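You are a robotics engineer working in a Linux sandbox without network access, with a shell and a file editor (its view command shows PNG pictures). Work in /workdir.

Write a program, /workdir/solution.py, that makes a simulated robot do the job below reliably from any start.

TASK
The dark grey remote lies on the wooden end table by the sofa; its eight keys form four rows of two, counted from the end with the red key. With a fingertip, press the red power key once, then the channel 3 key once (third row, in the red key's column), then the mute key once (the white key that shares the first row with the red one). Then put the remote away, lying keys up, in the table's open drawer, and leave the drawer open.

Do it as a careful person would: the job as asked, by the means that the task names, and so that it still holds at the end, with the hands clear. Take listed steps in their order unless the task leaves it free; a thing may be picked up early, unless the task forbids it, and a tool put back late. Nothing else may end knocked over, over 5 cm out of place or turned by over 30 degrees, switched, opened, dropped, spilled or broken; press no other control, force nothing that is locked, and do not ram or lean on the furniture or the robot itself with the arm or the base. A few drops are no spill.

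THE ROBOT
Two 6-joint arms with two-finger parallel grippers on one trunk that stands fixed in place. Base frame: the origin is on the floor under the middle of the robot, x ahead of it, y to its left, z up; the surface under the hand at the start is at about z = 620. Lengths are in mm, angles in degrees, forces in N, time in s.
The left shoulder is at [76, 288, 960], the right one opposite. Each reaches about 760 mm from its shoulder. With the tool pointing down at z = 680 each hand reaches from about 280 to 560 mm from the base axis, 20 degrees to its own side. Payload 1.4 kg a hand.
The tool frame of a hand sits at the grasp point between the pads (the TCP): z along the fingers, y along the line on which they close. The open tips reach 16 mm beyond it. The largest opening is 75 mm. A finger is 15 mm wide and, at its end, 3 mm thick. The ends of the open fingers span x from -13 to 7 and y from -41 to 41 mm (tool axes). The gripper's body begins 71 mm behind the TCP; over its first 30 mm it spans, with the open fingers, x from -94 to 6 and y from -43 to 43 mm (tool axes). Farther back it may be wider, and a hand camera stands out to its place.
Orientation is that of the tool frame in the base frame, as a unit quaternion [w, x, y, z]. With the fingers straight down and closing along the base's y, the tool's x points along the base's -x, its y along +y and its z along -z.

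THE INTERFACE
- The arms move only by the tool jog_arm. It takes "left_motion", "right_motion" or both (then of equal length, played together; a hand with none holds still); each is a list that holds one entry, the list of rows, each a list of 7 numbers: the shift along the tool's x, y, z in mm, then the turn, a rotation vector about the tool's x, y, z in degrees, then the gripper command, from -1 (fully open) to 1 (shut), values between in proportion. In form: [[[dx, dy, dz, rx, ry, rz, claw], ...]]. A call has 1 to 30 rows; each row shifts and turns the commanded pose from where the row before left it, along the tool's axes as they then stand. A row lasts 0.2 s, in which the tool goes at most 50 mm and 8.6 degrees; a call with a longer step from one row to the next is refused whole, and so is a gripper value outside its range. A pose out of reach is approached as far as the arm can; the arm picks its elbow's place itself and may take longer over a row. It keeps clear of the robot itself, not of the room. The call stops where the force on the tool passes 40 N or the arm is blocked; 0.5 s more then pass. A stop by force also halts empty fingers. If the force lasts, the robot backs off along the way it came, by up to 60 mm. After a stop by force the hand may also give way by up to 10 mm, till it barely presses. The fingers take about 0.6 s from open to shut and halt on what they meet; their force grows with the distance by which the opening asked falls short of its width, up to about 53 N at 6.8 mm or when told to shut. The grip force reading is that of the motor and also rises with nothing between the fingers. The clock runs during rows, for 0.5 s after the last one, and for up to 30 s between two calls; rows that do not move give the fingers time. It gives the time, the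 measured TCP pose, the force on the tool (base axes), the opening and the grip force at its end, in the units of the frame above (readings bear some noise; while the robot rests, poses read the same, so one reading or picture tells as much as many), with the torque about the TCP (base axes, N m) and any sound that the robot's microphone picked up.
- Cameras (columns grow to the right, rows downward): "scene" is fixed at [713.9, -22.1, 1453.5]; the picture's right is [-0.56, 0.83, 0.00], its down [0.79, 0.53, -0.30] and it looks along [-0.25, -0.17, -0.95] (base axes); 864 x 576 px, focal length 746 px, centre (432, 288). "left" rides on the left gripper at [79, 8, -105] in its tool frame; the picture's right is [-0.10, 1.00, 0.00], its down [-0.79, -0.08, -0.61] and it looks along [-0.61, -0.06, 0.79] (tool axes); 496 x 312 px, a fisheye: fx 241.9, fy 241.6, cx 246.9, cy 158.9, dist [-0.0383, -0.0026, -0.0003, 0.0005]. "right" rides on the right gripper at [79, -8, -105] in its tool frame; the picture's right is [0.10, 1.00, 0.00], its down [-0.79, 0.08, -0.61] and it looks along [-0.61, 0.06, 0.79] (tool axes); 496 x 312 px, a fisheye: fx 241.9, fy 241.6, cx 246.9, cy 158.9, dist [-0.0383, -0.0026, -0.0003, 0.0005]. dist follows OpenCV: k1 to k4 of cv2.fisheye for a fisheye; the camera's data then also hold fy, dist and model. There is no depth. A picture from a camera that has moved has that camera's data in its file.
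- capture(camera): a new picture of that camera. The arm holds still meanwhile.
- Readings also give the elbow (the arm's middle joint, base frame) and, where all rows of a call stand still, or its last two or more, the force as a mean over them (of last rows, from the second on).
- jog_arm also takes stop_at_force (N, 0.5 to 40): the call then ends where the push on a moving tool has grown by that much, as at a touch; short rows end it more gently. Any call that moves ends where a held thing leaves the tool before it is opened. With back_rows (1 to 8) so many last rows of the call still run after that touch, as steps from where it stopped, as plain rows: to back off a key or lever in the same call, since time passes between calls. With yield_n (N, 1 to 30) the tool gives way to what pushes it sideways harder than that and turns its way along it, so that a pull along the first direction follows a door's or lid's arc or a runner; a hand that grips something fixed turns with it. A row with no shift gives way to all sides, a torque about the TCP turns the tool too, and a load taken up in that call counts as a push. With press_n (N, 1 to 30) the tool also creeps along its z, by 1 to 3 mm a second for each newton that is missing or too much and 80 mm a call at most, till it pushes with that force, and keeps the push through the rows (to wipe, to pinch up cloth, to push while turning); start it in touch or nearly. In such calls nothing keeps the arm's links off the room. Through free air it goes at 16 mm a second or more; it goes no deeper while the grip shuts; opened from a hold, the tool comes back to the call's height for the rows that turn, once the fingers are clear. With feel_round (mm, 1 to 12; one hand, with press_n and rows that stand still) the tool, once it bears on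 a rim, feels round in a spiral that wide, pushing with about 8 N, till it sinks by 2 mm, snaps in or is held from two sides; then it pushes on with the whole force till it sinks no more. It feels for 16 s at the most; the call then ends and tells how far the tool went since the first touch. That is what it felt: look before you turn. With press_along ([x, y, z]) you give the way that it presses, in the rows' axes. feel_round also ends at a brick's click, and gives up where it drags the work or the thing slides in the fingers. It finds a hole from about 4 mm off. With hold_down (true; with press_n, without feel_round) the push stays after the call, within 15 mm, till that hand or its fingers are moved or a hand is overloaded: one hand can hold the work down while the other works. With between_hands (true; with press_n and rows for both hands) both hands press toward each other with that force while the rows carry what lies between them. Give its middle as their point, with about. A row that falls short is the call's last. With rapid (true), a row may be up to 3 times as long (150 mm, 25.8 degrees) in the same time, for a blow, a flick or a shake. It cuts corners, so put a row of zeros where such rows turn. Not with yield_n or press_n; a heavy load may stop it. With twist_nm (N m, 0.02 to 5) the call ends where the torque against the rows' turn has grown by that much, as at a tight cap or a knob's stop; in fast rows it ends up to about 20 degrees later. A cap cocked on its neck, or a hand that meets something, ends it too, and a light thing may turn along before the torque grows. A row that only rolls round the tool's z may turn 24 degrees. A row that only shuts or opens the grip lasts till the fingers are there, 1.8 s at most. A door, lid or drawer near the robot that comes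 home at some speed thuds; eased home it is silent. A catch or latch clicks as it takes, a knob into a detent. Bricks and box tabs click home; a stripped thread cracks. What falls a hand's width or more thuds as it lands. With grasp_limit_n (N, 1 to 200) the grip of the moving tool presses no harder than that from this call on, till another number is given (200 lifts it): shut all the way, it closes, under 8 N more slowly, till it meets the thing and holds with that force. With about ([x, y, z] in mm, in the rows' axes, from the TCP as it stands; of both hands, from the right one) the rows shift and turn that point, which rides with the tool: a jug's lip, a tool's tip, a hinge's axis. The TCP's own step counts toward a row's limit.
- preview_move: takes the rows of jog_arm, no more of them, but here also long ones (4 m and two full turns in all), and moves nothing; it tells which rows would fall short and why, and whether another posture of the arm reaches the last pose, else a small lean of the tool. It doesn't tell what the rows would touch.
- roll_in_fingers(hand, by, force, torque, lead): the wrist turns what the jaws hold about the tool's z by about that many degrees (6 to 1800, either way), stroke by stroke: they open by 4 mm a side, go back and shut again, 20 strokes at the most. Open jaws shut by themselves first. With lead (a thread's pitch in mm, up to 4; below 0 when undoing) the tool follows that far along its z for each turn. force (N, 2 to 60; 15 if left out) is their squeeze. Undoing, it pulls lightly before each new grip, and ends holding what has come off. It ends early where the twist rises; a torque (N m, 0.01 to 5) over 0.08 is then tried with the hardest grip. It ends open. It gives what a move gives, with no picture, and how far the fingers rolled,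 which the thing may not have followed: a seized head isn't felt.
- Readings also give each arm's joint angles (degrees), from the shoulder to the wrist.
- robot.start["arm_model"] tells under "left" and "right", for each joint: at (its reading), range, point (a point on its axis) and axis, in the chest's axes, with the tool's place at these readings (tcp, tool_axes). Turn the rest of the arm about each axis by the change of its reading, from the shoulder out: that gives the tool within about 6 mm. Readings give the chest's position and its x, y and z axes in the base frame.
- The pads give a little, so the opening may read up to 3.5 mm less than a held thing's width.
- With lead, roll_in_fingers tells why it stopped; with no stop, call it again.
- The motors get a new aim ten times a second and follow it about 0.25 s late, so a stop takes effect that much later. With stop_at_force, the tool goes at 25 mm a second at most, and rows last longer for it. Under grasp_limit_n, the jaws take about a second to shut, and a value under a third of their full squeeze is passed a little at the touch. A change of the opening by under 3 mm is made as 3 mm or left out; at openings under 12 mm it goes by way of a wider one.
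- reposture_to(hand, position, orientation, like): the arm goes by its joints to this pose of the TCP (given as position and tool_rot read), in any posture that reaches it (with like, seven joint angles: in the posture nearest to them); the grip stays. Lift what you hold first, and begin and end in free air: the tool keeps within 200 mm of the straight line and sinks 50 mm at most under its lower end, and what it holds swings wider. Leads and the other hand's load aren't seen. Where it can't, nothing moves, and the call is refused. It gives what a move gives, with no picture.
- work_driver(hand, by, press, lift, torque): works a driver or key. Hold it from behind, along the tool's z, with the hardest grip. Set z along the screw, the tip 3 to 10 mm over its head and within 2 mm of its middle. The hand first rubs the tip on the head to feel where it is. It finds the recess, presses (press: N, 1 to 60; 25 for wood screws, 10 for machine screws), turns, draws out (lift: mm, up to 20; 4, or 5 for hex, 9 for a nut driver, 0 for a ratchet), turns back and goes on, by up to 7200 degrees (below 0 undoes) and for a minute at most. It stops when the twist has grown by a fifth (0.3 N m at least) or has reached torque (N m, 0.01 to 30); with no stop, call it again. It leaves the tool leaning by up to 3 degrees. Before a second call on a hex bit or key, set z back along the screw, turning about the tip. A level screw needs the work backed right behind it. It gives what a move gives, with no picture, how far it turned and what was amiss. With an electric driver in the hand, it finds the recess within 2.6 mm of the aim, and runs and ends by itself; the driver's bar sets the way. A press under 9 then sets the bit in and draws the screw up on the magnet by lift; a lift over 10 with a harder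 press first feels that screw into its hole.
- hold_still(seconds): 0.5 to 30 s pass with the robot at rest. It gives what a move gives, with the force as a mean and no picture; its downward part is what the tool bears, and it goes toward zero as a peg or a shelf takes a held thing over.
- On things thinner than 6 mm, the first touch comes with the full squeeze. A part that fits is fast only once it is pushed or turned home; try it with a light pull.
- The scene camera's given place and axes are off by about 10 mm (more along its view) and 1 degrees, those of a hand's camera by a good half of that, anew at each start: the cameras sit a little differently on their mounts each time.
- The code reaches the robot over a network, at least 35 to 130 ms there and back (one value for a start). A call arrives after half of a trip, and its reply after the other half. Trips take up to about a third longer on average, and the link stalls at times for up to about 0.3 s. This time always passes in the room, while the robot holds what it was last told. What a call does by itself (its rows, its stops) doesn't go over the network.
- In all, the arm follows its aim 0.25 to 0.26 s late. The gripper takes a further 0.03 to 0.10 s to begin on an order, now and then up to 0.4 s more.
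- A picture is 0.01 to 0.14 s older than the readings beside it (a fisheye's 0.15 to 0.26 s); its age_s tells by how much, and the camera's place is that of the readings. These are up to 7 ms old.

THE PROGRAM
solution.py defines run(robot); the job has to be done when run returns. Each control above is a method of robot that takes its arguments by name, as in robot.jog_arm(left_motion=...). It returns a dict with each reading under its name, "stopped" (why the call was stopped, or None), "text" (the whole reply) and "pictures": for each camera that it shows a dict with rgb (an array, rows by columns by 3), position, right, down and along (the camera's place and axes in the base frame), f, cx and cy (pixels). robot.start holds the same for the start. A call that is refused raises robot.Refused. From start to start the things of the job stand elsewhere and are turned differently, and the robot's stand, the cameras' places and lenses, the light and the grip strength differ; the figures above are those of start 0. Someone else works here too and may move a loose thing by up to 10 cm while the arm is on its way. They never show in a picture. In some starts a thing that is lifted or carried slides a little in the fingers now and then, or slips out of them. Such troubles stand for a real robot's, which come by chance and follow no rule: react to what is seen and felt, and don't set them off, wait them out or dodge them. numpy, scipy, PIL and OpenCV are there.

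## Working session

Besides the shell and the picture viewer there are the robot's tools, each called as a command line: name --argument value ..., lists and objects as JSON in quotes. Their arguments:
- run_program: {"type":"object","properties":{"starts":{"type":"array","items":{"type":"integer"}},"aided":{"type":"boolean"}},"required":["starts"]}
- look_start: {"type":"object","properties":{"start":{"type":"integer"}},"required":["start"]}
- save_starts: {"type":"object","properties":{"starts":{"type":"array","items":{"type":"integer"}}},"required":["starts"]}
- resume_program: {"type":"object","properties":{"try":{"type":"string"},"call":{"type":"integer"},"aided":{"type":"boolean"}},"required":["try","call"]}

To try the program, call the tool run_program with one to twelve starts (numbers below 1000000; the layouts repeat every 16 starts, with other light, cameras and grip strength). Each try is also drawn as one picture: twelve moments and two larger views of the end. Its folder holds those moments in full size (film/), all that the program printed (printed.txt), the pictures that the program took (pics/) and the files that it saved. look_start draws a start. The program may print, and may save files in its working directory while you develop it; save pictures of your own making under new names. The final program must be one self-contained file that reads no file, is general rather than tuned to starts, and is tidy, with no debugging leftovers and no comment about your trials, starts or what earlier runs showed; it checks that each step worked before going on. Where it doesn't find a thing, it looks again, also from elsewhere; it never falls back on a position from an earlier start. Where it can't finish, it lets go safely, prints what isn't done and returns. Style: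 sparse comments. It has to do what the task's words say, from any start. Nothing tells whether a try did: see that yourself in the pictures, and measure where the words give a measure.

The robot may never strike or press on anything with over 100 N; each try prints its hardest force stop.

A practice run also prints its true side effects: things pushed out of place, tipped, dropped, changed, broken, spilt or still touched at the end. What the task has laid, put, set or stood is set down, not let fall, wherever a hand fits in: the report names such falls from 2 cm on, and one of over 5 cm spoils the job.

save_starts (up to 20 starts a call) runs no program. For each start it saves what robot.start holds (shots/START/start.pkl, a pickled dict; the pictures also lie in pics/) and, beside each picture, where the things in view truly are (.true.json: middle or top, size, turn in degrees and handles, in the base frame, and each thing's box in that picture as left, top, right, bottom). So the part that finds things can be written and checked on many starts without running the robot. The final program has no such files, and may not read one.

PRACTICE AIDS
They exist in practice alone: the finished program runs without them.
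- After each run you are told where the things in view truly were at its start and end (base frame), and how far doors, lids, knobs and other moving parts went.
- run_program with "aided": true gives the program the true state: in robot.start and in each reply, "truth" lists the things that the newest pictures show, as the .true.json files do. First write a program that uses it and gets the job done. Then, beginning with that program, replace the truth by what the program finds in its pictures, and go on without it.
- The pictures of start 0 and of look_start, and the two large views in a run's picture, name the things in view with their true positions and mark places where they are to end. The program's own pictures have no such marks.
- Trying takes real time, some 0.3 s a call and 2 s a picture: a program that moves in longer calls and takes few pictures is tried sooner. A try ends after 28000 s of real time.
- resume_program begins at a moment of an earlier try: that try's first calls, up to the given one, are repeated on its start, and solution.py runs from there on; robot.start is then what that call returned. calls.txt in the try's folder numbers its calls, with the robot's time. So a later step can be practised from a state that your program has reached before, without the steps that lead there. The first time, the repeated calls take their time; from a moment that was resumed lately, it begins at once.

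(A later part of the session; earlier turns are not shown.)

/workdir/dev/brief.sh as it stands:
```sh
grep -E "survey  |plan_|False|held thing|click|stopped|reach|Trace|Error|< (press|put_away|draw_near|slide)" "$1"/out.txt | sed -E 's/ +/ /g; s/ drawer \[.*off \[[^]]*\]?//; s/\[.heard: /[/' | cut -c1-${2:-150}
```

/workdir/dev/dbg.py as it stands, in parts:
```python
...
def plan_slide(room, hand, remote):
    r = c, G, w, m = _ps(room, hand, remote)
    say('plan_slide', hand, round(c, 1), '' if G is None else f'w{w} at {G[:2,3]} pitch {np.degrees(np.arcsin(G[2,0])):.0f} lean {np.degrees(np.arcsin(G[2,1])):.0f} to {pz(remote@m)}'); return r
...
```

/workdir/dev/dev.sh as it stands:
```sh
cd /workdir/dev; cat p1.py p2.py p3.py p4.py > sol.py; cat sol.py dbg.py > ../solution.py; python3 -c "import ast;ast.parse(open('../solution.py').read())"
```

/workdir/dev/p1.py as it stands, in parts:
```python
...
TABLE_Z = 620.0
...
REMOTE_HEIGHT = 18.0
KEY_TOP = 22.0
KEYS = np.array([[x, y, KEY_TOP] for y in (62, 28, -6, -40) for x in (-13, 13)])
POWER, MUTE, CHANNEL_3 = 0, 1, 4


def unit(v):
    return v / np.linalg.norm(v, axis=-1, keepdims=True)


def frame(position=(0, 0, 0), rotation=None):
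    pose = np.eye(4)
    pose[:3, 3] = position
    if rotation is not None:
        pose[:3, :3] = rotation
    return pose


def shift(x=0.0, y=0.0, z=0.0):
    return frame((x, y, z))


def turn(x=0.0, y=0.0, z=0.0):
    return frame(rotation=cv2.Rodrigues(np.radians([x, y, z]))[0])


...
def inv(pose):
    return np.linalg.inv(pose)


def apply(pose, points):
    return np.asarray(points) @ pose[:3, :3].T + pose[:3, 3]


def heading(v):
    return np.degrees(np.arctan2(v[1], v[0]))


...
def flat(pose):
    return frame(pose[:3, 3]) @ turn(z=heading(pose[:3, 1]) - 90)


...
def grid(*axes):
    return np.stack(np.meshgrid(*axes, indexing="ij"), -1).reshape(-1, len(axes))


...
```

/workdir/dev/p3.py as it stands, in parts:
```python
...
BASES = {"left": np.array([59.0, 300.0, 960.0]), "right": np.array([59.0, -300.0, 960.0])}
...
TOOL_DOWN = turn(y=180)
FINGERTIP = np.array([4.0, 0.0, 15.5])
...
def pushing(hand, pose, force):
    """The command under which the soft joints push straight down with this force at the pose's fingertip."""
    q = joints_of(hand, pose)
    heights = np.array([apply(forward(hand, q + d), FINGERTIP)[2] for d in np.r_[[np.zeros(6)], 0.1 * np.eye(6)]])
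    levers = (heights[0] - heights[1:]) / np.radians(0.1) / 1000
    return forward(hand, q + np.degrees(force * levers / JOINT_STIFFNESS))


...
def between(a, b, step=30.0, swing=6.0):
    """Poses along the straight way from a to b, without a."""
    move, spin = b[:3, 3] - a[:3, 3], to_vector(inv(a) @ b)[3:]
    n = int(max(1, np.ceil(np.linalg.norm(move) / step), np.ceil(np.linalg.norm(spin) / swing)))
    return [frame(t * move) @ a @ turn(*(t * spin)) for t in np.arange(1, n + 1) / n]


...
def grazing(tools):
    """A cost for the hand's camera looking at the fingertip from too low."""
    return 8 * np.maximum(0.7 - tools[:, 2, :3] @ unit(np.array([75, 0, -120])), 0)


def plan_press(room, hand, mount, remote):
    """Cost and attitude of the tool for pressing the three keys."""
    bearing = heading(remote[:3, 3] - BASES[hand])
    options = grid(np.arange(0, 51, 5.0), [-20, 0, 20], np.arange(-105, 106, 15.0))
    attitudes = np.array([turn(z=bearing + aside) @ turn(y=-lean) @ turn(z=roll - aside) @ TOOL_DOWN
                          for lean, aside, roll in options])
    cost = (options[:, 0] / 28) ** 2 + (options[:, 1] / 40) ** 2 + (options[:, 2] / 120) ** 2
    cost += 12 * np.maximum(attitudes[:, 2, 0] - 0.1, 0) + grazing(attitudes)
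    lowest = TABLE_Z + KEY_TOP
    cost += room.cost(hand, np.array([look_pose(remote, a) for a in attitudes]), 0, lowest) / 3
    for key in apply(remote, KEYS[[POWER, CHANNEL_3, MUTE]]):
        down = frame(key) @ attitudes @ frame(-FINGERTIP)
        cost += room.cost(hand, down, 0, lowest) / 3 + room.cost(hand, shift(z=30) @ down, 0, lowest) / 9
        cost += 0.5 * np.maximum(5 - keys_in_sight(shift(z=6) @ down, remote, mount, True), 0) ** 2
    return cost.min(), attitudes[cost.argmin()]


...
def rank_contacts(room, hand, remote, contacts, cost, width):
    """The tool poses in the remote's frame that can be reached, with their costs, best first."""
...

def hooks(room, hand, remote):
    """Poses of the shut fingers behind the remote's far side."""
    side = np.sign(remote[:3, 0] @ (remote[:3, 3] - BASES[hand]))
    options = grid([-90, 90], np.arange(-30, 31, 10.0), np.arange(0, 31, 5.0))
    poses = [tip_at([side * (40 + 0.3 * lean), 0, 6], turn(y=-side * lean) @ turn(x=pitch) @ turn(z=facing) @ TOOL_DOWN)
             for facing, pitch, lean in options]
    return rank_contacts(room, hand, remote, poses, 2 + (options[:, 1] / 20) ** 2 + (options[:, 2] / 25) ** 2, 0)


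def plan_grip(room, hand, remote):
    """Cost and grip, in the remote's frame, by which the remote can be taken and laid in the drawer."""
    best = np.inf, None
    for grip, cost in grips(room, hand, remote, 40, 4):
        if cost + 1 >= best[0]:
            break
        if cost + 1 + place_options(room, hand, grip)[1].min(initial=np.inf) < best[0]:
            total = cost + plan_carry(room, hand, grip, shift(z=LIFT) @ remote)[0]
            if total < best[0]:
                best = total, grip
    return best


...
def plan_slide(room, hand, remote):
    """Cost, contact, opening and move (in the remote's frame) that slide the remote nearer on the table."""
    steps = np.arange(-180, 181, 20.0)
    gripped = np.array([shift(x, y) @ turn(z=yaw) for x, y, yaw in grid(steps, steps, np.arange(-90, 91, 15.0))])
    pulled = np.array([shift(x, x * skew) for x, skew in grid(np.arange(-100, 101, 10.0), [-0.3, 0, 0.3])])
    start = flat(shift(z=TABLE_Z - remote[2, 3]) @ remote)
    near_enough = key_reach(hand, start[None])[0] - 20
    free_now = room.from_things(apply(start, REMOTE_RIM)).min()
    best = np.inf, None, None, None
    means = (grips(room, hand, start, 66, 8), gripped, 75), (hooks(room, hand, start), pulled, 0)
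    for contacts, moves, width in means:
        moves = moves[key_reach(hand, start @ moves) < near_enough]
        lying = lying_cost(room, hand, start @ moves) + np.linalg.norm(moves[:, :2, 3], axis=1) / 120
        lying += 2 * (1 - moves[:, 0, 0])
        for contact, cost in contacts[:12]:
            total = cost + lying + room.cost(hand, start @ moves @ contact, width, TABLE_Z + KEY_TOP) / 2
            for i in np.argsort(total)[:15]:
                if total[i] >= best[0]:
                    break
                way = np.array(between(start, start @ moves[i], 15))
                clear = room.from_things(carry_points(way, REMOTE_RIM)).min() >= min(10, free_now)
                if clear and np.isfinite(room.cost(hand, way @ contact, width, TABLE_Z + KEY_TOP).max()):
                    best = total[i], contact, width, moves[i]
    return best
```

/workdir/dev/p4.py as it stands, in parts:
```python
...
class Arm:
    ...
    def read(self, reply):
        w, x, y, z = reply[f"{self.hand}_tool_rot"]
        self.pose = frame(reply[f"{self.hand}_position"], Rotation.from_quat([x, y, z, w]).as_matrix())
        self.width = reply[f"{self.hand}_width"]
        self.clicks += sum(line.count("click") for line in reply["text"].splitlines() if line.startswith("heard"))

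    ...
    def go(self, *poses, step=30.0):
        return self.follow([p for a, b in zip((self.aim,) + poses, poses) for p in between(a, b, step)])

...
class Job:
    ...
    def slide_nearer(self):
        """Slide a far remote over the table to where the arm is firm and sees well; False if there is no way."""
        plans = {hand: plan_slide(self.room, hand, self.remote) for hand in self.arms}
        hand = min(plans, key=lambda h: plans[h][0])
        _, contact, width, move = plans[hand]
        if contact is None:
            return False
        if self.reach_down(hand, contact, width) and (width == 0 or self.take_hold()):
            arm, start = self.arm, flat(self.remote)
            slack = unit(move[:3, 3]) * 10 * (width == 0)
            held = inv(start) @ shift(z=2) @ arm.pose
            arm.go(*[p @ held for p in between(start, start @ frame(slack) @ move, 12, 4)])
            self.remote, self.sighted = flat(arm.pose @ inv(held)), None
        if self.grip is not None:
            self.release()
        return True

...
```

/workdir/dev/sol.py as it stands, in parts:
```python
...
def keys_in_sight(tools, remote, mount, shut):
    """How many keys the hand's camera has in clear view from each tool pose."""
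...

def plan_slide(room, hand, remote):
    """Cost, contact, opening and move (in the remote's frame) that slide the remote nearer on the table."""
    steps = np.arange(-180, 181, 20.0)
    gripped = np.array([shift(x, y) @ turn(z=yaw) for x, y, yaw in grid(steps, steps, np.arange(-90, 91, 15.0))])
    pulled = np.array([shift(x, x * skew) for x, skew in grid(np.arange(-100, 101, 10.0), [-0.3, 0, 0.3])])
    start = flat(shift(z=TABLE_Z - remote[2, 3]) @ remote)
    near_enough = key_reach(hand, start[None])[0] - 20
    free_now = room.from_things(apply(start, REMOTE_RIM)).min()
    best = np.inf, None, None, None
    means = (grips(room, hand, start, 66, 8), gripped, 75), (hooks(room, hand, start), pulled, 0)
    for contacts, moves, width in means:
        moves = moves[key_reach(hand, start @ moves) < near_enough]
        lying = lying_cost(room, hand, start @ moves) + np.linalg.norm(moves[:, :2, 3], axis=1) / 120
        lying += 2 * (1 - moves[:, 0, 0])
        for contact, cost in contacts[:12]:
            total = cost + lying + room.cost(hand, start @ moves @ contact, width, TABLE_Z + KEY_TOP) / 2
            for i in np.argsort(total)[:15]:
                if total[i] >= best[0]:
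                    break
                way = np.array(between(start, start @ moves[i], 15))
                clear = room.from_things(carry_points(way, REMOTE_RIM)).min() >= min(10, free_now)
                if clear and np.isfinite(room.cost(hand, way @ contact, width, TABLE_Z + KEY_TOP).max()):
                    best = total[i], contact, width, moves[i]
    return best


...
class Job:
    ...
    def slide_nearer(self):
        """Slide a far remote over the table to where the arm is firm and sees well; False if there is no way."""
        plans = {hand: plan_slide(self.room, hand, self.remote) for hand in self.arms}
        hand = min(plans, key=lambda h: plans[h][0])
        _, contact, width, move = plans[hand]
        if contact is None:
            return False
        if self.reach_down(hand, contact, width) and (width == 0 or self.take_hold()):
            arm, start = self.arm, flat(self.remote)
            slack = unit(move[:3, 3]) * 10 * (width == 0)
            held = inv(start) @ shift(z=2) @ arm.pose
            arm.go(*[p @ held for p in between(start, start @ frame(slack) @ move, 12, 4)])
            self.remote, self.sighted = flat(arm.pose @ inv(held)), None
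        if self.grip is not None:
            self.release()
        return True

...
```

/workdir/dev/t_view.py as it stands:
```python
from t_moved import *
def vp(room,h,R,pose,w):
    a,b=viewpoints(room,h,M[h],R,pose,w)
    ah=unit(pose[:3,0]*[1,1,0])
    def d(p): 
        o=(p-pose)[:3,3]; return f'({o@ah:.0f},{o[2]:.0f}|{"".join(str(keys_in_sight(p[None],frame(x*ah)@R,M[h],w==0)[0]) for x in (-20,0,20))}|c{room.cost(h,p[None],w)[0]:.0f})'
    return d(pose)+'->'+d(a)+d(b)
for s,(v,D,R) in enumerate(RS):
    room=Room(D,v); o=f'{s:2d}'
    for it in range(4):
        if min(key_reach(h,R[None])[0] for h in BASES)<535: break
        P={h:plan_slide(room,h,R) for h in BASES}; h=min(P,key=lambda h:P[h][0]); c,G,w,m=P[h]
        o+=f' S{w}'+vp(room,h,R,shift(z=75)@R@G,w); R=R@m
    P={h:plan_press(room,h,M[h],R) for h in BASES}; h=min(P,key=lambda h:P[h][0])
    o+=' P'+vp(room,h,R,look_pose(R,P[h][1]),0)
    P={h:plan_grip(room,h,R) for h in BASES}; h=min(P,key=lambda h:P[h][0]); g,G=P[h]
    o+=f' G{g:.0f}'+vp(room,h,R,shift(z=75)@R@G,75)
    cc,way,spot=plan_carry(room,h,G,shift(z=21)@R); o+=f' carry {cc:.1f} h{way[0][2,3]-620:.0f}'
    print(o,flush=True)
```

```bash
cd /workdir/runs; for r in 020_*; do echo == $r; grep -E "search|survey  |approach |click|False|put_away True|Error" $r/out.txt | cut -c1-170; done; cd ../dev; sh dev.sh; time python3 t_moved.py 192 > moved.txt; grep -c . moved.txt; grep -E "inf|NOSLIDE|no room" moved.txt
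```

```text
== 020_start13
  15.1   > search_by_hand
  36.0   < search_by_hand  
  36.0  < survey  [ 612.8 -112.6  620. ] h-90 s0.0 drawer [340.2 -83.6   0. ] h-226 s0.0 off [] true [626.0, -104.0, 629.0] -89.0 t0
  36.0     > approach right 75
  51.4     < approach True q [21.6 64.8 69.  19.9 10.  19.5] tilt 28 off [12.3 13.3]
  76.2   < survey  [ 460.8 -222.6  620. ] h-45 s0.0 drawer [340.2 -83.6   0. ] h-226 s0.0 off [12.3 13.3 15.   1.7] true [474.0, -222.0, 629.0] -45.0 t0
  76.2   > approach right 0
  84.9   < approach True q [ 9.2 50.1 91.2 28.7 -0.4 27.7] tilt 10 off [12.3 13.3 15.   1.7 14.2  5.1]
  92.0   jog right 11 [510.2, -165.1, 655.8] [-3.0, -1.1, 9.4] 0.0  ['heard: click']
 103.3   jog right 9 [460.2, -217.4, 655.6] [-2.5, 0.4, 8.7] 0.0  ['heard: click']
 110.8   jog right 10 [528.6, -183.2, 656.0] [4.1, 0.4, 6.8] 0.0  ['heard: click']
 120.1  < survey  [ 460.8 -222.6  620. ] h-45 s0.0 drawer [340.2 -83.6   0. ] h-226 s0.0 off [12.3 13.3 15.   1.7 14.2  5.1 14.1  4.2] true [474.0, -222.0, 629.0] -45.0 t
 120.1     > approach right 75
 130.1     < approach True q [ 14.2  60.5  76.3  43.2  -0.  -30.7] tilt 0 off [12.3 13.3 15.   1.7 14.2  5.1 14.1  4.2 14.   4.4]
 156.8  < put_away True 
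== 020_start5
  15.7   > search_by_hand
  44.0   < search_by_hand  
  44.0  < survey  [387.2 508.4 620. ] h-244 s0.0 drawer [362.2 210.1   0. ] h-136 s0.0 off [] true [375.0, 492.0, 629.0] 114.0 t0
  44.0   > approach left 0
  58.5   < approach True q [ 38.4  47.3  97.8  35.   -0.  -54. ] tilt 0 off [-9.3 -4.9]
  67.4   jog left 9 [322.6, 471.4, 656.2] [-1.0, -1.3, 8.0] 0.0  ['heard: click']
  75.3   jog left 10 [386.4, 497.0, 656.3] [-0.4, 0.1, 7.2] 0.0  ['heard: click']
  85.3   jog left 10 [310.0, 495.8, 656.6] [-0.2, -1.5, 6.7] 0.0  ['heard: click']
  93.8  < survey  [377.3 488.2 620. ] h-246 s0.0 drawer [362.2 210.1   0. ] h-136 s0.0 off [-9.3 -4.9 -4.9 19.7] true [375.0, 492.0, 629.0] 114.0 t0
  93.8     > approach left 75
 101.2     < approach True q [ 31.7  48.4 101.8  29.8   0.    7.4] tilt 0 off [-9.3 -4.9 -4.9 19.7 -2.9 11.9]
 132.7  < put_away True 
192
  3 L3 [ 654. -113.] h40 free 111 NOSLIDE(615) press 4.6 t35 grip inf
 19 L3 [ 662. -119.] h36 free 108 NOSLIDE(624) press 5.4 t40 grip inf
 35 L3 [ 650. -156.] h0 free 32 NOSLIDE(638) press 4.5 t35 grip inf
 51 L3 [ 662. -162.] h13 free 49 NOSLIDE(634) press 4.2 t30 grip inf
 54 L6 [ 651. -107.] h-137 free 115 NOSLIDE(663) press 8.0 t45 grip inf
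 55 L7 [ 648. -147.] h-165 free 50 NOSLIDE(625) press 6.0 t35 grip inf
 67 L3 [ 652. -169.] h1 free 24 NOSLIDE(636) press 4.6 t30 grip inf
 70 L6 [ 721. -196.] h-118 free 59 NOSLIDE(728) press inf t0 grip inf
 71 L7 [ 676. -142.] h-150 free 95 NOSLIDE(668) press 8.2 t45 grip inf
 83 L3 [ 656. -183.] h19 free 45 NOSLIDE(616) press 4.6 t35 grip inf
 99 L3 [ 683. -155.] h28 free 94 NOSLIDE(640) press 6.4 t40 grip inf
102 L6 [ 696. -224.] h-91 free 27 NOSLIDE(705) press inf t0 grip 26.6
103 L7 [ 648. -234.] h-164 free 14 NOSLIDE(619) press inf t0 grip inf
112 L0 [ 673. -197.] h-235 free 8 NOSLIDE(633) press 9.2 t40 grip inf
115 L3 [ 624. -177.] h6 free 4 NOSLIDE(601) press 3.2 t30 grip inf
118 L6 [ 726. -218.] h-127 free 37 NOSLIDE(727) press inf t0 grip inf
128 L0 [ 614. -187.] h-241 free 7 NOSLIDE(577) press 5.1 t40 grip 11.2
131 L3 [ 665. -188.] h32 free 67 NOSLIDE(609) press 4.5 t35 grip inf
134 L6 [ 708. -191.] h-114 free 72 NOSLIDE(717) press inf t0 grip inf
135 L7 [ 643. -167.] h-160 free 38 slide(623,w0,35) NOSLIDE(581) press 3.3 t30 grip inf
144 L0 [ 658. -190.] h-236 free 11 NOSLIDE(620) press 7.3 t35 grip inf
147 L3 [ 694. -147.] h32 free 112 NOSLIDE(649) press 8.0 t40 grip inf
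151 L7 [ 684. -159.] h-147 free 94 NOSLIDE(676) press 10.9 t45 grip inf
166 L6 [ 628. -226.] h-106 free 29 NOSLIDE(636) press 9.6 t40 grip inf
167 L7 [ 649. -111.] h-140 free 110 NOSLIDE(657) press 6.7 t45 grip inf
176 L0 [ 669. -194.] h-240 free 13 NOSLIDE(629) press 8.0 t40 grip inf
real	1m46.137s
user	3m26.762s
sys	0m2.285s
```

```bash
cd /workdir/dev && cp p3.py p3_hook.py && cp p4.py p4_hook.py && python3 - <<'EOF'
p3=open('p3.py').read()
old=p3[p3.index('def plan_press('):p3.index('    lowest = TABLE_Z + KEY_TOP\n')]
new='''def pointing(hand, remote):
    """Attitudes of the tool for setting a fingertip on the remote, and their costs."""
    bearing = heading(remote[:3, 3] - BASES[hand])
    options = grid(np.arange(0, 51, 5.0), [-20, 0, 20], np.arange(-105, 106, 15.0))
    attitudes = np.array([turn(z=bearing + aside) @ turn(y=-lean) @ turn(z=roll - aside) @ TOOL_DOWN
                          for lean, aside, roll in options])
    cost = ((options / [28, 40, 120]) ** 2).sum(1)
    return attitudes, cost + 12 * np.maximum(attitudes[:, 2, 0] - 0.1, 0) + grazing(attitudes)


def plan_press(room, hand, mount, remote):
    """Cost and attitude of the tool for pressing the three keys."""
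    attitudes, cost = pointing(hand, remote)
'''
p3=p3.replace(old,new)
old=p3[p3.index('def hooks('):p3.index('def plan_grip(')]
new='''def drags(room, hand, remote):
    """Poses of the shut fingers on the remote's tail, where it has no keys."""
    attitudes, cost = pointing(hand, remote)
    poses = inv(remote) @ frame(apply(remote, TAIL)) @ attitudes @ frame(-FINGERTIP)
    return rank_contacts(room, hand, remote, poses, cost + 2, 0)


'''
p3=p3.replace(old,new)
p3=p3.replace("    pulled = np.array([shift(x, x * skew) for x, skew in grid(np.arange(-100, 101, 10.0), [-0.3, 0, 0.3])])\n",
              "    pulled = np.array([shift(x, y) for x, y in grid(steps, steps) / 2])\n")
p3=p3.replace("(hooks(room, hand, start), pulled, 0)","(drags(room, hand, start), pulled, 0)")
open('p3.py','w').write(p3)
p1=open('p1.py').read()
p1=p1.replace("POWER, MUTE, CHANNEL_3 = 0, 1, 4\n","POWER, MUTE, CHANNEL_3 = 0, 1, 4\nTAIL = np.array([0.0, -71.0, REMOTE_HEIGHT])\n")
open('p1.py','w').write(p1)
p4=open('p4.py').read()
old=p4[p4.index("            slack = unit(move"):p4.index("            self.remote, self.sighted = flat(arm.pose @ inv(held)), None")]
new='''            held = inv(start) @ shift(z=2 if width else 0) @ arm.pose
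            way = [p @ held for p in [start] + between(start, start @ move, 12, 4)]
            arm.go(*(way[1:] if width else [pushing(hand, p, 5) for p in way]))
'''
p4=p4.replace(old,new)
open('p4.py','w').write(p4)
EOF
sh dev.sh; python3 t_view.py | cut -c1-150; time python3 t_moved.py 192 > moved2.txt; grep -E "inf|NOSLIDE|no room" moved2.txt; grep -c w0 moved2.txt
```

```text
 0 S75(0,0|888|c3)->(20,35|888|c0)(20,0|888|c0) P(0,0|788|c0)->(0,0|788|c0)(0,35|887|c0) G1(0,0|866|c0)->(40,0|888|c0)(40,35|888|c0) carry 0.3 h21
 1 P(0,0|788|c0)->(0,0|788|c0)(0,35|888|c0) G1(0,0|886|c0)->(20,0|888|c0)(40,35|888|c0) carry 0.4 h21
 2 S75(0,0|888|c0)->(0,0|888|c0)(40,0|888|c0) P(0,0|887|c0)->(0,0|887|c0)(20,35|888|c0) G0(0,0|876|c0)->(20,0|887|c0)(40,35|888|c0) carry 0.4 h21
 3 S0(0,0|310|c0)->(80,0|876|c0)(40,0|643|c0) S75(0,0|886|c0)->(20,0|888|c0)(40,35|888|c0) P(0,0|788|c0)->(0,0|788|c0)(0,35|888|c0) G3(0,0|886|c0)->(2
 4 P(0,0|887|c0)->(0,0|887|c0)(20,35|888|c0) G1(0,0|876|c0)->(20,0|887|c0)(40,35|888|c0) carry 0.7 h21
 5 P(0,0|788|c0)->(0,0|788|c0)(0,35|887|c0) G1(0,0|876|c0)->(20,0|887|c0)(40,35|888|c0) carry 0.9 h21
 6 S75(0,0|888|c0)->(0,0|888|c0)(0,35|888|c0) P(0,0|676|c0)->(0,0|676|c0)(0,35|776|c0) G4(0,0|888|c0)->(0,0|888|c0)(40,0|888|c0) carry 1.6 h21
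 7 S75(0,0|888|c0)->(0,0|888|c0)(40,0|888|c0) P(0,0|787|c0)->(0,0|787|c0)(0,35|887|c0) G0(0,0|886|c0)->(20,0|888|c0)(20,35|888|c0) carry 0.3 h21
 8 S75(0,0|888|c0)->(0,0|888|c0)(40,0|888|c0) P(0,0|788|c0)->(0,0|788|c0)(20,35|888|c0) G0(0,0|887|c0)->(0,0|887|c0)(40,0|888|c0) carry 0.3 h21
 9 P(0,0|788|c0)->(0,0|788|c0)(0,35|887|c0) G9(0,0|644|c1)->(0,0|644|c1)(40,0|876|c4) carry 5.3 h21
10 P(0,0|888|c0)->(0,0|888|c0)(0,35|888|c0) G8(0,0|764|c0)->(40,0|887|c0)(80,0|888|c0) carry 5.9 h21
11 P(0,0|887|c0)->(0,0|887|c0)(20,35|888|c0) G1(0,0|866|c0)->(40,0|888|c0)(40,35|888|c0) carry 1.0 h21
12 P(0,0|887|c0)->(0,0|887|c0)(40,35|888|c0) G1(0,0|886|c0)->(20,0|888|c0)(40,35|888|c0) carry 0.5 h21
13 S75(0,0|888|c0)->(0,0|888|c0)(40,0|888|c0) P(0,0|787|c0)->(0,0|787|c0)(0,35|887|c0) G0(0,0|887|c0)->(0,0|887|c0)(40,0|888|c0) carry 0.4 h21
14 P(0,0|888|c0)->(0,0|888|c0)(0,35|888|c0) G7(0,0|764|c0)->(40,0|887|c0)(80,0|888|c1) carry 5.3 h21
15 P(0,0|788|c0)->(0,0|788|c0)(0,35|888|c0) G10(0,0|887|c0)->(0,0|887|c0)(40,0|888|c0) carry 8.3 h21
 35 L3 [ 650. -156.] h0 free 32 slide(638,w0,30) NOSLIDE(558) press 1.1 t20 grip 5.9
 67 L3 [ 652. -169.] h1 free 24 slide(636,w0,33) NOSLIDE(561) press 1.3 t20 grip 6.0
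103 L7 [ 648. -234.] h-164 free 14 NOSLIDE(619) press inf t0 grip inf
115 L3 [ 624. -177.] h6 free 4 slide(601,w0,33) NOSLIDE(550) press 1.0 t20 grip 8.4
29
real	1m59.760s
user	3m54.707s
sys	0m2.442s
```

```bash
cd /workdir/dev && python3 - <<'EOF'
p3=open('p3.py').read()
old=p3[p3.index('def drags('):p3.index('def plan_grip(')]
new='''def drags(room, hand, mount, remote):
    """Poses of the shut fingers on the remote's tail, where it has no keys."""
    attitudes, cost = pointing(hand, remote)
    poses = frame(apply(remote, TAIL)) @ attitudes @ frame(-FINGERTIP)
    cost += 2 + 0.5 * np.maximum(6 - keys_in_sight(shift(z=30) @ poses, remote, mount, True), 0) ** 2
    return rank_contacts(room, hand, remote, inv(remote) @ poses, cost, 0)


'''
p3=p3.replace(old,new).replace("drags(room, hand, start)","drags(room, hand, mount, start)").replace("def plan_slide(room, hand, remote):","def plan_slide(room, hand, mount, remote):")
open('p3.py','w').write(p3)
p4=open('p4.py').read()
p4=p4.replace("plans = {hand: plan_slide(self.room, hand, self.remote) for hand in self.arms}","plans = {hand: plan_slide(self.room, hand, arm.mount, self.remote) for hand, arm in self.arms.items()}")
open('p4.py','w').write(p4)
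EOF
sed -i 's/def plan_slide(room, hand, remote):/def plan_slide(room, hand, mount, remote):/; s/_ps(room, hand, remote)/_ps(room, hand, mount, remote)/' dbg.py
sed -i 's/plan_slide(room,h,R)/plan_slide(room,h,M[h],R)/' t_moved.py t_view.py
sh dev.sh; python3 t_view.py | grep "^ 3"; python3 t_moved.py 192 > moved2.txt; grep -E "inf|NOSLIDE|no room" moved2.txt; grep w0 moved2.txt | head -40
cat > e8.py <<'EOF'

_grips = grips
def grips(room, hand, remote, span, lean):
    return [] if span > 50 and not DONE else _grips(room, hand, remote, span, lean)
DONE = []
_sn = Job.slide_nearer
def sn(self):
    r = _sn(self); DONE.append(1); return r
Job.slide_nearer = sn
EOF
cat sol.py dbg.py e8.py > ../solution.py
```

```text
 3 S0(0,0|742|c0)->(40,0|887|c0)(60,35|887|c0) S75(0,0|886|c0)->(20,0|888|c0)(40,35|888|c0) P(0,0|788|c0)->(0,0|788|c0)(0,35|888|c0) G3(0,0|886|c0)->(20,0|888|c0)(40,35|888|c0) carry 1.1 h21
 35 L3 [ 650. -156.] h0 free 32 slide(638,w0,30) NOSLIDE(558) press 1.1 t20 grip 5.9
 67 L3 [ 652. -169.] h1 free 24 slide(636,w0,33) NOSLIDE(561) press 1.3 t20 grip 6.0
103 L7 [ 648. -234.] h-164 free 14 NOSLIDE(619) press inf t0 grip inf
115 L3 [ 624. -177.] h6 free 4 slide(601,w0,33) NOSLIDE(550) press 1.0 t20 grip 8.4
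  0 L0 [ 610. -191.] h-249 free 8 slide(570,w0,8) press 0.8 t5 grip 3.6
  1 L1 [540. 132.] h-142 free 25 slide(569,w0,3) press 0.4 t15 grip 0.6
  3 L3 [ 654. -113.] h40 free 111 slide(615,w0,32) press 0.8 t15 grip 5.2
 19 L3 [ 662. -119.] h36 free 108 slide(624,w0,37) slide(539,w75,9) press 1.0 t15 grip 1.1
 35 L3 [ 650. -156.] h0 free 32 slide(638,w0,30) NOSLIDE(558) press 1.1 t20 grip 5.9
 51 L3 [ 662. -162.] h13 free 49 slide(634,w0,32) slide(561,w75,14) press 0.4 t10 grip 1.9
 54 L6 [ 651. -107.] h-137 free 115 slide(663,w0,25) slide(565,w75,7) press 0.7 t5 grip 1.8
 55 L7 [ 648. -147.] h-165 free 50 slide(625,w0,19) press 1.2 t20 grip 4.3
 67 L3 [ 652. -169.] h1 free 24 slide(636,w0,33) NOSLIDE(561) press 1.3 t20 grip 6.0
 70 L6 [ 721. -196.] h-118 free 59 slide(728,w0,32) slide(620,w75,7) press 0.4 t10 grip 2.5
 71 L7 [ 676. -142.] h-150 free 95 slide(668,w0,25) slide(564,w75,4) press 0.7 t15 grip 0.3
 83 L3 [ 656. -183.] h19 free 45 slide(616,w0,32) slide(548,w75,11) press 0.3 t5 grip 1.1
 97 L1 [534. 144.] h-126 free 19 slide(563,w0,4) press 0.4 t0 grip 0.6
 99 L3 [ 683. -155.] h28 free 94 slide(640,w0,42) slide(543,w75,10) press 0.4 t0 grip 4.0
102 L6 [ 696. -224.] h-91 free 27 slide(705,w0,34) slide(624,w75,7) press 0.8 t0 grip 3.5
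112 L0 [ 673. -197.] h-235 free 8 slide(633,w0,25) press 1.8 t15 grip 1.4
113 L1 [528. 172.] h-156 free 12 slide(537,w0,3) press 0.3 t15 grip 0.6
115 L3 [ 624. -177.] h6 free 4 slide(601,w0,33) NOSLIDE(550) press 1.0 t20 grip 8.4
118 L6 [ 726. -218.] h-127 free 37 slide(727,w0,35) slide(620,w75,8) press 0.6 t10 grip 4.5
128 L0 [ 614. -187.] h-241 free 7 slide(577,w0,12) press 0.6 t5 grip 0.7
131 L3 [ 665. -188.] h32 free 67 slide(609,w0,37) press 0.6 t15 grip 4.7
134 L6 [ 708. -191.] h-114 free 72 slide(717,w0,30) slide(614,w75,7) press 0.7 t5 grip 4.6
135 L7 [ 643. -167.] h-160 free 38 slide(623,w0,19) press 0.5 t15 grip 2.9
144 L0 [ 658. -190.] h-236 free 11 slide(620,w0,20) press 1.0 t15 grip 1.1
147 L3 [ 694. -147.] h32 free 112 slide(649,w0,46) slide(608,w0,31) press 1.1 t20 grip 6.0
151 L7 [ 684. -159.] h-147 free 94 slide(676,w0,25) slide(562,w75,4) press 1.0 t15 grip 0.3
166 L6 [ 628. -226.] h-106 free 29 slide(636,w0,19) slide(558,w75,5) press 0.5 t10 grip 3.7
167 L7 [ 649. -111.] h-140 free 110 slide(657,w0,24) slide(563,w75,5) press 0.4 t10 grip 0.4
176 L0 [ 669. -194.] h-240 free 13 slide(629,w0,21) press 1.0 t10 grip 0.8
```

run_program --starts '[3,6,7,2]' --aided true

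```text
start 3: the program ran to its end; ended at 210 s after 137 calls; force stops 0; side effects: none; picture: runs/021_start3/film.png
truly, at the start (base frame, mm): remote power key middle [569.0, -90.0, 641.0], slid to -0.0 (shut 0.0, open 2.0); remote channel three key middle [598.0, -152.0, 641.0], slid to -0.0 (shut 0.0, open 2.0); remote mute key middle [593.0, -79.0, 641.0], slid to -0.0 (shut 0.0, open 2.0); television remote middle [607.0, -141.0, 629.0], turned 25.0 degrees; inside of the end table drawer top [410.0, -134.0, 466.0], turned -135.0 degrees; paper tissue middle [544.0, -382.0, 736.0], turned -108.0 degrees; tissue box middle [544.0, -382.0, 655.0], turned -108.0 degrees; remote back key middle [613.0, -182.0, 641.0], slid to -0.0 (shut 0.0, open 2.0); remote channel one key middle [584.0, -121.0, 641.0], slid to -0.0 (shut 0.0, open 2.0); remote channel four key middle [622.0, -141.0, 641.0], slid to -0.0 (shut 0.0, open 2.0); remote next key middle [636.0, -171.0, 641.0], slid to -0.0 (shut 0.0, open 2.0); remote channel two key middle [607.0, -110.0, 641.0], slid to -0.0 (shut 0.0, open 2.0); end table drawer middle [368.0, -92.0, 501.0], slid to 310.0 (shut 0.0, open 315.0); rooted pothos cutting middle [756.0, -452.0, 727.0], turned 135.0 degrees
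truly, at the end (base frame, mm): remote power key middle [316.0, -104.0, 487.0], slid to -0.0 (shut 0.0, open 2.0); remote channel three key middle [381.0, -82.0, 487.0], slid to -0.0 (shut 0.0, open 2.0); remote mute key middle [308.0, -80.0, 487.0], slid to -0.0 (shut 0.0, open 2.0); television remote middle [371.0, -72.0, 475.0], turned 109.0 degrees; inside of the end table drawer top [410.0, -134.0, 466.0], turned -135.0 degrees
truly, parts that move: remote power key slides from 0 (shut) to 2 (open) mm: -0 at the start, -0 to 2 on the way, -0 at the end; remote channel three key slides from 0 (shut) to 2 (open) mm: -0 at the start, -0 to 2 on the way, -0 at the end; remote mute key slides from 0 (shut) to 2 (open) mm: -0 at the start, -0 to 2 on the way, -0 at the end; remote back key slides from 0 (shut) to 2 (open) mm: -0 at the start, -0 to -0 on the way, -0 at the end; remote channel one key slides from 0 (shut) to 2 (open) mm: -0 at the start, -0 to -0 on the way, -0 at the end; remote channel four key slides from 0 (shut) to 2 (open) mm: -0 at the start, -0 to -0 on the way, -0 at the end; remote next key slides from 0 (shut) to 2 (open) mm: -0 at the start, -0 to -0 on the way, -0 at the end; remote channel two key slides from 0 (shut) to 2 (open) mm: -0 at the start, -0 to -0 on the way, -0 at the end
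Done: press the power key
Done: press the channel 3 key
Done: press the mute key
Done: lay the remote keys up in the drawer

start 6: the program ran to its end; ended at 166 s after 111 calls; force stops 0; side effects: none; picture: runs/021_start6/film.png
truly, at the start (base frame, mm): remote power key middle [701.0, -193.0, 641.0], slid to -0.0 (shut 0.0, open 2.0); remote channel three key middle [640.0, -162.0, 641.0], slid to -0.0 (shut 0.0, open 2.0); remote mute key middle [689.0, -216.0, 641.0], slid to -0.0 (shut 0.0, open 2.0); television remote middle [639.0, -177.0, 629.0], turned -116.0 degrees; inside of the end table drawer top [410.0, -134.0, 466.0], turned -135.0 degrees; paper tissue middle [544.0, -382.0, 736.0], turned -108.0 degrees; tissue box middle [544.0, -382.0, 655.0], turned -108.0 degrees; remote next key middle [598.0, -171.0, 641.0], slid to -0.0 (shut 0.0, open 2.0); remote channel four key middle [628.0, -186.0, 641.0], slid to -0.0 (shut 0.0, open 2.0); remote back key middle [609.0, -147.0, 641.0], slid to -0.0 (shut 0.0, open 2.0); rooted pothos cutting middle [756.0, -452.0, 727.0], turned 135.0 degrees; remote channel two key middle [659.0, -201.0, 641.0], slid to -0.0 (shut 0.0, open 2.0); jet brooch middle [682.0, -428.0, 628.0], turned 165.0 degrees; end table drawer middle [368.0, -92.0, 501.0], slid to 310.0 (shut 0.0, open 315.0); remote channel one key middle [670.0, -178.0, 641.0], slid to -0.0 (shut 0.0, open 2.0); cutting jar middle [757.0, -453.0, 673.0], turned 135.0 degrees
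truly, at the end (base frame, mm): remote power key middle [423.0, -44.0, 487.0], slid to -0.0 (shut 0.0, open 2.0); remote channel three key middle [356.0, -60.0, 487.0], slid to -0.0 (shut 0.0, open 2.0); remote mute key middle [429.0, -70.0, 487.0], slid to -0.0 (shut 0.0, open 2.0); television remote middle [365.0, -72.0, 475.0], turned -76.0 degrees; inside of the end table drawer top [410.0, -134.0, 466.0], turned -135.0 degrees
truly, parts that move: remote power key slides from 0 (shut) to 2 (open) mm: -0 at the start, -0 to 2 on the way, -0 at the end; remote channel three key slides from 0 (shut) to 2 (open) mm: -0 at the start, -0 to 2 on the way, -0 at the end; remote mute key slides from 0 (shut) to 2 (open) mm: -0 at the start, -0 to 2 on the way, -0 at the end; remote next key slides from 0 (shut) to 2 (open) mm: -0 at the start, -0 to -0 on the way, -0 at the end; remote channel four key slides from 0 (shut) to 2 (open) mm: -0 at the start, -0 to -0 on the way, -0 at the end; remote back key slides from 0 (shut) to 2 (open) mm: -0 at the start, -0 to -0 on the way, -0 at the end; remote channel two key slides from 0 (shut) to 2 (open) mm: -0 at the start, -0 to -0 on the way, -0 at the end; end table drawer slides from 0 (shut) to 315 (open) mm: 310 at the start, 309.9 to 310 on the way, 309.9 at the end
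Done: press the power key
Done: press the channel 3 key
Done: press the mute key
Done: lay the remote keys up in the drawer

start 7: the program ran to its end; ended at 159 s after 104 calls; force stops 0; side effects: none; picture: runs/021_start7/film.png
truly, at the start (base frame, mm): remote power key middle [637.0, -206.0, 641.0], slid to -0.0 (shut 0.0, open 2.0); remote channel three key middle [597.0, -151.0, 641.0], slid to -0.0 (shut 0.0, open 2.0); remote mute key middle [616.0, -221.0, 641.0], slid to -0.0 (shut 0.0, open 2.0); television remote middle [590.0, -163.0, 629.0], turned -144.0 degrees; inside of the end table drawer top [410.0, -134.0, 466.0], turned -135.0 degrees; paper tissue middle [544.0, -382.0, 736.0], turned -108.0 degrees; tissue box middle [544.0, -382.0, 655.0], turned -108.0 degrees; remote channel four key middle [576.0, -166.0, 641.0], slid to -0.0 (shut 0.0, open 2.0); remote next key middle [556.0, -139.0, 641.0], slid to -0.0 (shut 0.0, open 2.0); remote channel two key middle [596.0, -194.0, 641.0], slid to -0.0 (shut 0.0, open 2.0); remote back key middle [577.0, -123.0, 641.0], slid to -0.0 (shut 0.0, open 2.0); end table drawer middle [368.0, -92.0, 501.0], slid to 310.0 (shut 0.0, open 315.0); remote channel one key middle [617.0, -178.0, 641.0], slid to -0.0 (shut 0.0, open 2.0); jet brooch middle [682.0, -428.0, 628.0], turned 165.0 degrees
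truly, at the end (base frame, mm): remote power key middle [391.0, -25.0, 487.0], slid to -0.0 (shut 0.0, open 2.0); remote channel three key middle [345.0, -75.0, 487.0], slid to -0.0 (shut 0.0, open 2.0); remote mute key middle [410.0, -43.0, 487.0], slid to -0.0 (shut 0.0, open 2.0); television remote middle [358.0, -79.0, 475.0], turned -43.0 degrees; inside of the end table drawer top [410.0, -134.0, 466.0], turned -135.0 degrees
truly, parts that move: remote power key slides from 0 (shut) to 2 (open) mm: -0 at the start, -0 to 2 on the way, -0 at the end; remote channel three key slides from 0 (shut) to 2 (open) mm: -0 at the start, -0 to 2 on the way, -0 at the end; remote mute key slides from 0 (shut) to 2 (open) mm: -0 at the start, -0 to 2 on the way, -0 at the end; remote channel four key slides from 0 (shut) to 2 (open) mm: -0 at the start, -0 to -0 on the way, -0 at the end; remote next key slides from 0 (shut) to 2 (open) mm: -0 at the start, -0 to -0 on the way, -0 at the end; remote channel two key slides from 0 (shut) to 2 (open) mm: -0 at the start, -0 to -0 on the way, -0 at the end; remote back key slides from 0 (shut) to 2 (open) mm: -0 at the start, -0 to -0 on the way, -0 at the end; end table drawer slides from 0 (shut) to 315 (open) mm: 310 at the start, 310 to 310 on the way, 310 at the end
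Done: press the power key
Done: press the channel 3 key
Done: press the mute key
Done: lay the remote keys up in the drawer

start 2: the program ran to its end; ended at 225 s after 144 calls; force stops 0; side effects: none; picture: runs/021_start2/film.png
truly, at the start (base frame, mm): remote power key middle [686.0, 158.0, 641.0], slid to -0.0 (shut 0.0, open 2.0); remote channel three key middle [620.0, 171.0, 641.0], slid to -0.0 (shut 0.0, open 2.0); remote mute key middle [681.0, 132.0, 641.0], slid to -0.0 (shut 0.0, open 2.0); television remote middle [623.0, 157.0, 629.0], turned -101.0 degrees; inside of the end table drawer top [435.0, 45.0, 466.0], turned -90.0 degrees; remote back key middle [586.0, 177.0, 641.0], slid to -0.0 (shut 0.0, open 2.0); remote next key middle [581.0, 152.0, 641.0], slid to -0.0 (shut 0.0, open 2.0); remote channel four key middle [615.0, 145.0, 641.0], slid to -0.0 (shut 0.0, open 2.0); remote channel one key middle [653.0, 164.0, 641.0], slid to -0.0 (shut 0.0, open 2.0); remote channel two key middle [648.0, 139.0, 641.0], slid to -0.0 (shut 0.0, open 2.0); paper tissue middle [705.0, -35.0, 736.0], turned -63.0 degrees; tissue box middle [705.0, -35.0, 655.0], turned -63.0 degrees; end table drawer middle [375.0, 45.0, 501.0], slid to 310.0 (shut 0.0, open 315.0)
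truly, at the end (base frame, mm): remote power key middle [356.0, -23.0, 487.0], slid to -0.0 (shut 0.0, open 2.0); remote channel three key middle [372.0, 43.0, 487.0], slid to -0.0 (shut 0.0, open 2.0); remote mute key middle [331.0, -17.0, 487.0], slid to -0.0 (shut 0.0, open 2.0); television remote middle [358.0, 40.0, 475.0], turned 167.0 degrees; inside of the end table drawer top [435.0, 45.0, 466.0], turned -90.0 degrees
truly, parts that move: remote power key slides from 0 (shut) to 2 (open) mm: -0 at the start, -0 to 2 on the way, -0 at the end; remote channel three key slides from 0 (shut) to 2 (open) mm: -0 at the start, -0 to 2 on the way, -0 at the end; remote mute key slides from 0 (shut) to 2 (open) mm: -0 at the start, -0 to 2 on the way, -0 at the end; remote back key slides from 0 (shut) to 2 (open) mm: -0 at the start, -0 to -0 on the way, -0 at the end; remote next key slides from 0 (shut) to 2 (open) mm: -0 at the start, -0 to -0 on the way, -0 at the end; remote channel four key slides from 0 (shut) to 2 (open) mm: -0 at the start, -0 to -0 on the way, -0 at the end; remote channel one key slides from 0 (shut) to 2 (open) mm: -0 at the start, -0 to -0 on the way, -0 at the end; remote channel two key slides from 0 (shut) to 2 (open) mm: -0 at the start, -0 to -0 on the way, -0 at the end
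Done: press the power key
Done: press the channel 3 key
Done: press the mute key
Done: lay the remote keys up in the drawer
```

```bash
cd /workdir/runs; for r in 021_*; do echo == $r; sh ../dev/brief.sh $r 150 | grep -v "plan_grip.*inf\|plan_slide.*inf\|reach_down True\|> reach_down\|< press True\|> slide"; done; awk '/> slide_nearer/{f=1} /< slide_nearer/{exit} f' 021_start3/out.txt | cut -c1-200
```

```text
== 021_start2
 10.2 < survey [630.3 157. 620. ] h-100 s0.0 true [623.0, 157.0, 629.0] -101.0 t0
 10.2 plan_slide left 19.7 w0 at [ 2.7 -72.5] pitch -11 lean 11 to [554.1 241.8 620. ] h-100 s0.0
 10.2 plan_slide right 54.2 w0 at [ 9.1 -79.3] pitch -4 lean 50 to [549. 100.4 620. ] h-100 s0.0
 35.9 < slide_nearer True 
 44.0 < survey [555.8 222.1 620. ] h-113 s0.0 true [550.0, 222.0, 629.0] -113.0 t0
 44.0 plan_slide left 7.7 w75 at [ 0. -2.8] pitch -14 lean 0 to [527.2 230.3 620. ] h-188 s0.0
 44.0 plan_slide right 56.6 w0 at [ 10.4 -79. ] pitch 11 lean -48 to [538.6 128. 620. ] h-113 s0.0
 74.2 < slide_nearer True 
 85.6 < survey [539.5 227.3 620. ] h-187 s0.0 true [534.0, 228.0, 629.0] 172.0 t0
 105.6 jog left 10 [536.9, 166.5, 654.9] [-9.3, 2.1, 11.3] 0.0 [click']
 117.1 jog left 10 [546.2, 235.8, 655.2] [-2.6, 0.0, 10.3] 0.0 [click']
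 130.4 jog left 9 [507.6, 168.9, 655.3] [-4.5, 0.9, 9.7] 0.0 [click']
 139.6 < survey [540.1 227.1 620. ] h-187 s0.0 true [534.0, 228.0, 629.0] 172.0 t0
 139.6 plan_grip left 0.4 at 1 pitch -0 lean 0
 160.3 plan_carry 0.5 h12 n16 spot [ -0. -0. 466.] h-15 s0.0 abs [354.9 41.2 466. ] drawer [354.9 41.2 0. ] h-180 s0.0
 163.2 jog left 16 [501.6, 128.8, 660.4] [-0.7, 0.0, 0.6] 0.0 stopped in row 8 (left hand): the held thing left the tool; the commanded pose is now th
 163.2 < carry False 
 167.3 < put_away False 
 178.2 < survey [515.3 175.8 620. ] h-190 s0.0 true [509.0, 177.0, 629.0] 169.0 t0
 178.2 plan_grip left 0.4 at 1 pitch -0 lean 0
 178.2 plan_grip right 22.4 at 48 pitch -35 lean -4
 199.0 plan_carry 0.4 h13 n13 spot [ 0. 0. 466.] h-15 s0.0 abs [355.4 41.7 466. ] drawer [355.4 41.7 0. ] h-180 s0.0
 216.3 < put_away True 
== 021_start3
 9.9 < survey [ 595.2 -162.3 620. ] h25 s0.0 true [607.0, -141.0, 629.0] 25.0 t0
 9.9 plan_slide right 20.2 w0 at [ -3.5 -68.5] pitch -30 lean -2 to [ 563.7 -165.9 620. ] h25 s0.0
 25.2 < approach False q [ 9.8 57. 82. 11.9 7.6 8.4] tilt 30 off []
 25.2 < reach_down False 
 25.2 < slide_nearer True 
 33.8 < survey [ 595.2 -162.3 620. ] h25 s0.0 true [607.0, -141.0, 629.0] 25.0 t0
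 33.8 plan_slide right 27.5 w0 at [ -4.8 -68. ] pitch -35 lean -3 to [ 587.5 -139.7 620. ] h25 s0.0
 56.0 < slide_nearer True 
 64.7 < survey [ 573.7 -163.3 620. ] h16 s0.0 true [586.0, -142.0, 629.0] 16.0 t0
 64.7 < slide_nearer False 
 87.1 jog right 9 [552.8, -83.0, 658.2] [2.1, 0.9, 9.8] 0.0 [click']
 97.3 jog right 10 [576.6, -150.8, 658.3] [0.1, 0.4, 9.6] 0.0 [click']
 111.2 jog right 10 [580.6, -73.2, 658.7] [4.1, 1.0, 9.0] 0.0 [click']
 121.4 < survey [ 574.1 -163.2 620. ] h16 s0.0 true [587.0, -142.0, 629.0] 16.0 t0
 121.4 plan_slide right 24.7 w75 at [ -2.1 -30.2] pitch -14 lean 8 to [ 535.6 -149.2 620. ] h-254 s0.0
 152.1 < slide_nearer True 
 160.6 < survey [ 521.4 -183.5 620. ] h-255 s0.0 true [535.0, -162.0, 629.0] 106.0 t0
 160.6 plan_grip right 1.3 at 3 pitch -14 lean -0
 184.5 plan_carry 0.3 h13 n11 spot [ 0. 0. 466.] h-30 s0.0 abs [352.6 -68.6 466. ] drawer [352.6 -68.6 0. ] h-226 s0.0
 202.2 < put_away True 
== 021_start6
 9.6 < survey [ 645.8 -177.7 620. ] h-116 s0.0 true [639.0, -177.0, 629.0] -116.0 t0
 9.6 plan_slide left 57.2 w0 at [ -6.5 -81.7] pitch -0 lean -50 to [ 560.8 -146.6 620. ] h-116 s0.0
 9.6 plan_slide right 20.1 w0 at [ -0.6 -75.8] pitch -10 lean -17 to [ 538.5 -191.3 620. ] h-116 s0.0
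 35.4 < slide_nearer True 
 43.9 < survey [ 547.7 -183.2 620. ] h-107 s0.0 true [543.0, -182.0, 629.0] -107.0 t0
 43.9 plan_slide left 49.2 w0 at [ -7.7 -77. ] pitch -0 lean -35 to [ 540.2 -154.2 620. ] h-107 s0.0
 43.9 plan_slide right 5.0 w75 at [ -1.1 -35.8] pitch -14 lean -4 to [ 440.6 -238.3 620. ] h-47 s0.0
 69.1 < slide_nearer True 
 76.5 < survey [ 445.7 -236. 620. ] h-47 s0.0 true [443.0, -234.0, 629.0] -47.0 t0
 93.2 jog right 10 [480.0, -179.2, 654.9] [-2.7, -1.5, 8.2] 0.0 [click']
 104.2 jog right 10 [428.9, -227.3, 654.6] [-1.6, 0.5, 8.9] 0.0 [click']
 111.6 jog right 10 [496.8, -198.4, 655.0] [2.4, 0.3, 7.9] 0.0 [click']
 121.0 < survey [ 445.7 -236. 620. ] h-47 s0.0 true [443.0, -234.0, 629.0] -47.0 t0
 121.0 plan_grip right 2.6 at -23 pitch -14 lean 0
 139.1 plan_carry 0.6 h17 n10 spot [ 0. -15. 466.] h-210 s0.0 abs [363. -74.1 466. ] drawer [352.3 -84.7 0. ] h-225 s0.0
 157.2 < put_away True 
== 021_start7
 9.6 < survey [ 597.1 -145.6 620. ] h-143 s0.0 true [590.0, -163.0, 629.0] -144.0 t0
 9.6 plan_slide left 48.5 w0 at [ 5.9 -78.7] pitch -0 lean 35 to [575. -99.7 620. ] h-143 s0.0
 9.6 plan_slide right 18.3 w0 at [ 2.9 -68. ] pitch -13 lean 15 to [ 525.1 -149.8 620. ] h-143 s0.0
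 35.3 < slide_nearer True 
 43.7 < survey [ 548.9 -131.1 620. ] h-120 s0.0 true [542.0, -148.0, 629.0] -121.0 t0
 43.7 plan_slide right 3.4 w75 at [ 0. -2.8] pitch -14 lean 0 to [ 438.8 -246.9 620. ] h-45 s0.0
 69.3 < slide_nearer True 
 76.8 < survey [ 445.6 -225.8 620. ] h-45 s0.0 true [436.0, -242.0, 629.0] -46.0 t0
 92.3 jog right 11 [474.2, -189.6, 655.0] [-2.8, -1.5, 9.1] 0.0 [click']
 99.9 jog right 10 [421.4, -240.1, 655.1] [-1.4, -0.4, 7.7] 0.0 [click']
 107.3 jog right 10 [492.2, -209.0, 655.2] [0.4, -0.8, 6.5] 0.0 [click']
 116.4 < survey [ 445.7 -225.8 620. ] h-45 s0.0 true [436.0, -242.0, 629.0] -46.0 t0
 116.4 plan_grip right 0.3 at 1 pitch -0 lean 0
 134.2 plan_carry 0.3 h17 n11 spot [ 0. -0. 466.] h-180 s0.0 abs [349.7 -79.8 466. ] drawer [349.7 -79.8 0. ] h-224 s0.0
 150.5 < put_away True 
   9.9   > slide_nearer
   9.9    plan_slide left inf 
   9.9    plan_slide right 20.2 w0 at [ -3.5 -68.5] pitch -30 lean -2 to [ 563.7 -165.9  620. ] h25 s0.0
   9.9    > reach_down right 0
   9.9     > approach right 0
  23.3      < calibrate  True [ 74.7  -4.7 -92. ]
  25.2      < look True #4 [ 618.9 -136.1  626.3] h22 s3.3 tip [-56.2 -69.8  99.5] zax [ 23.5 -13.6] trail [2.1 2.1 8.6] w0.0 true [607.0, -141.0, 629.0] 25.0 t0
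  25.2     < approach False q [ 9.8 57.  82.  11.9  7.6  8.4] tilt 30 off []
  25.2    < reach_down False 
```

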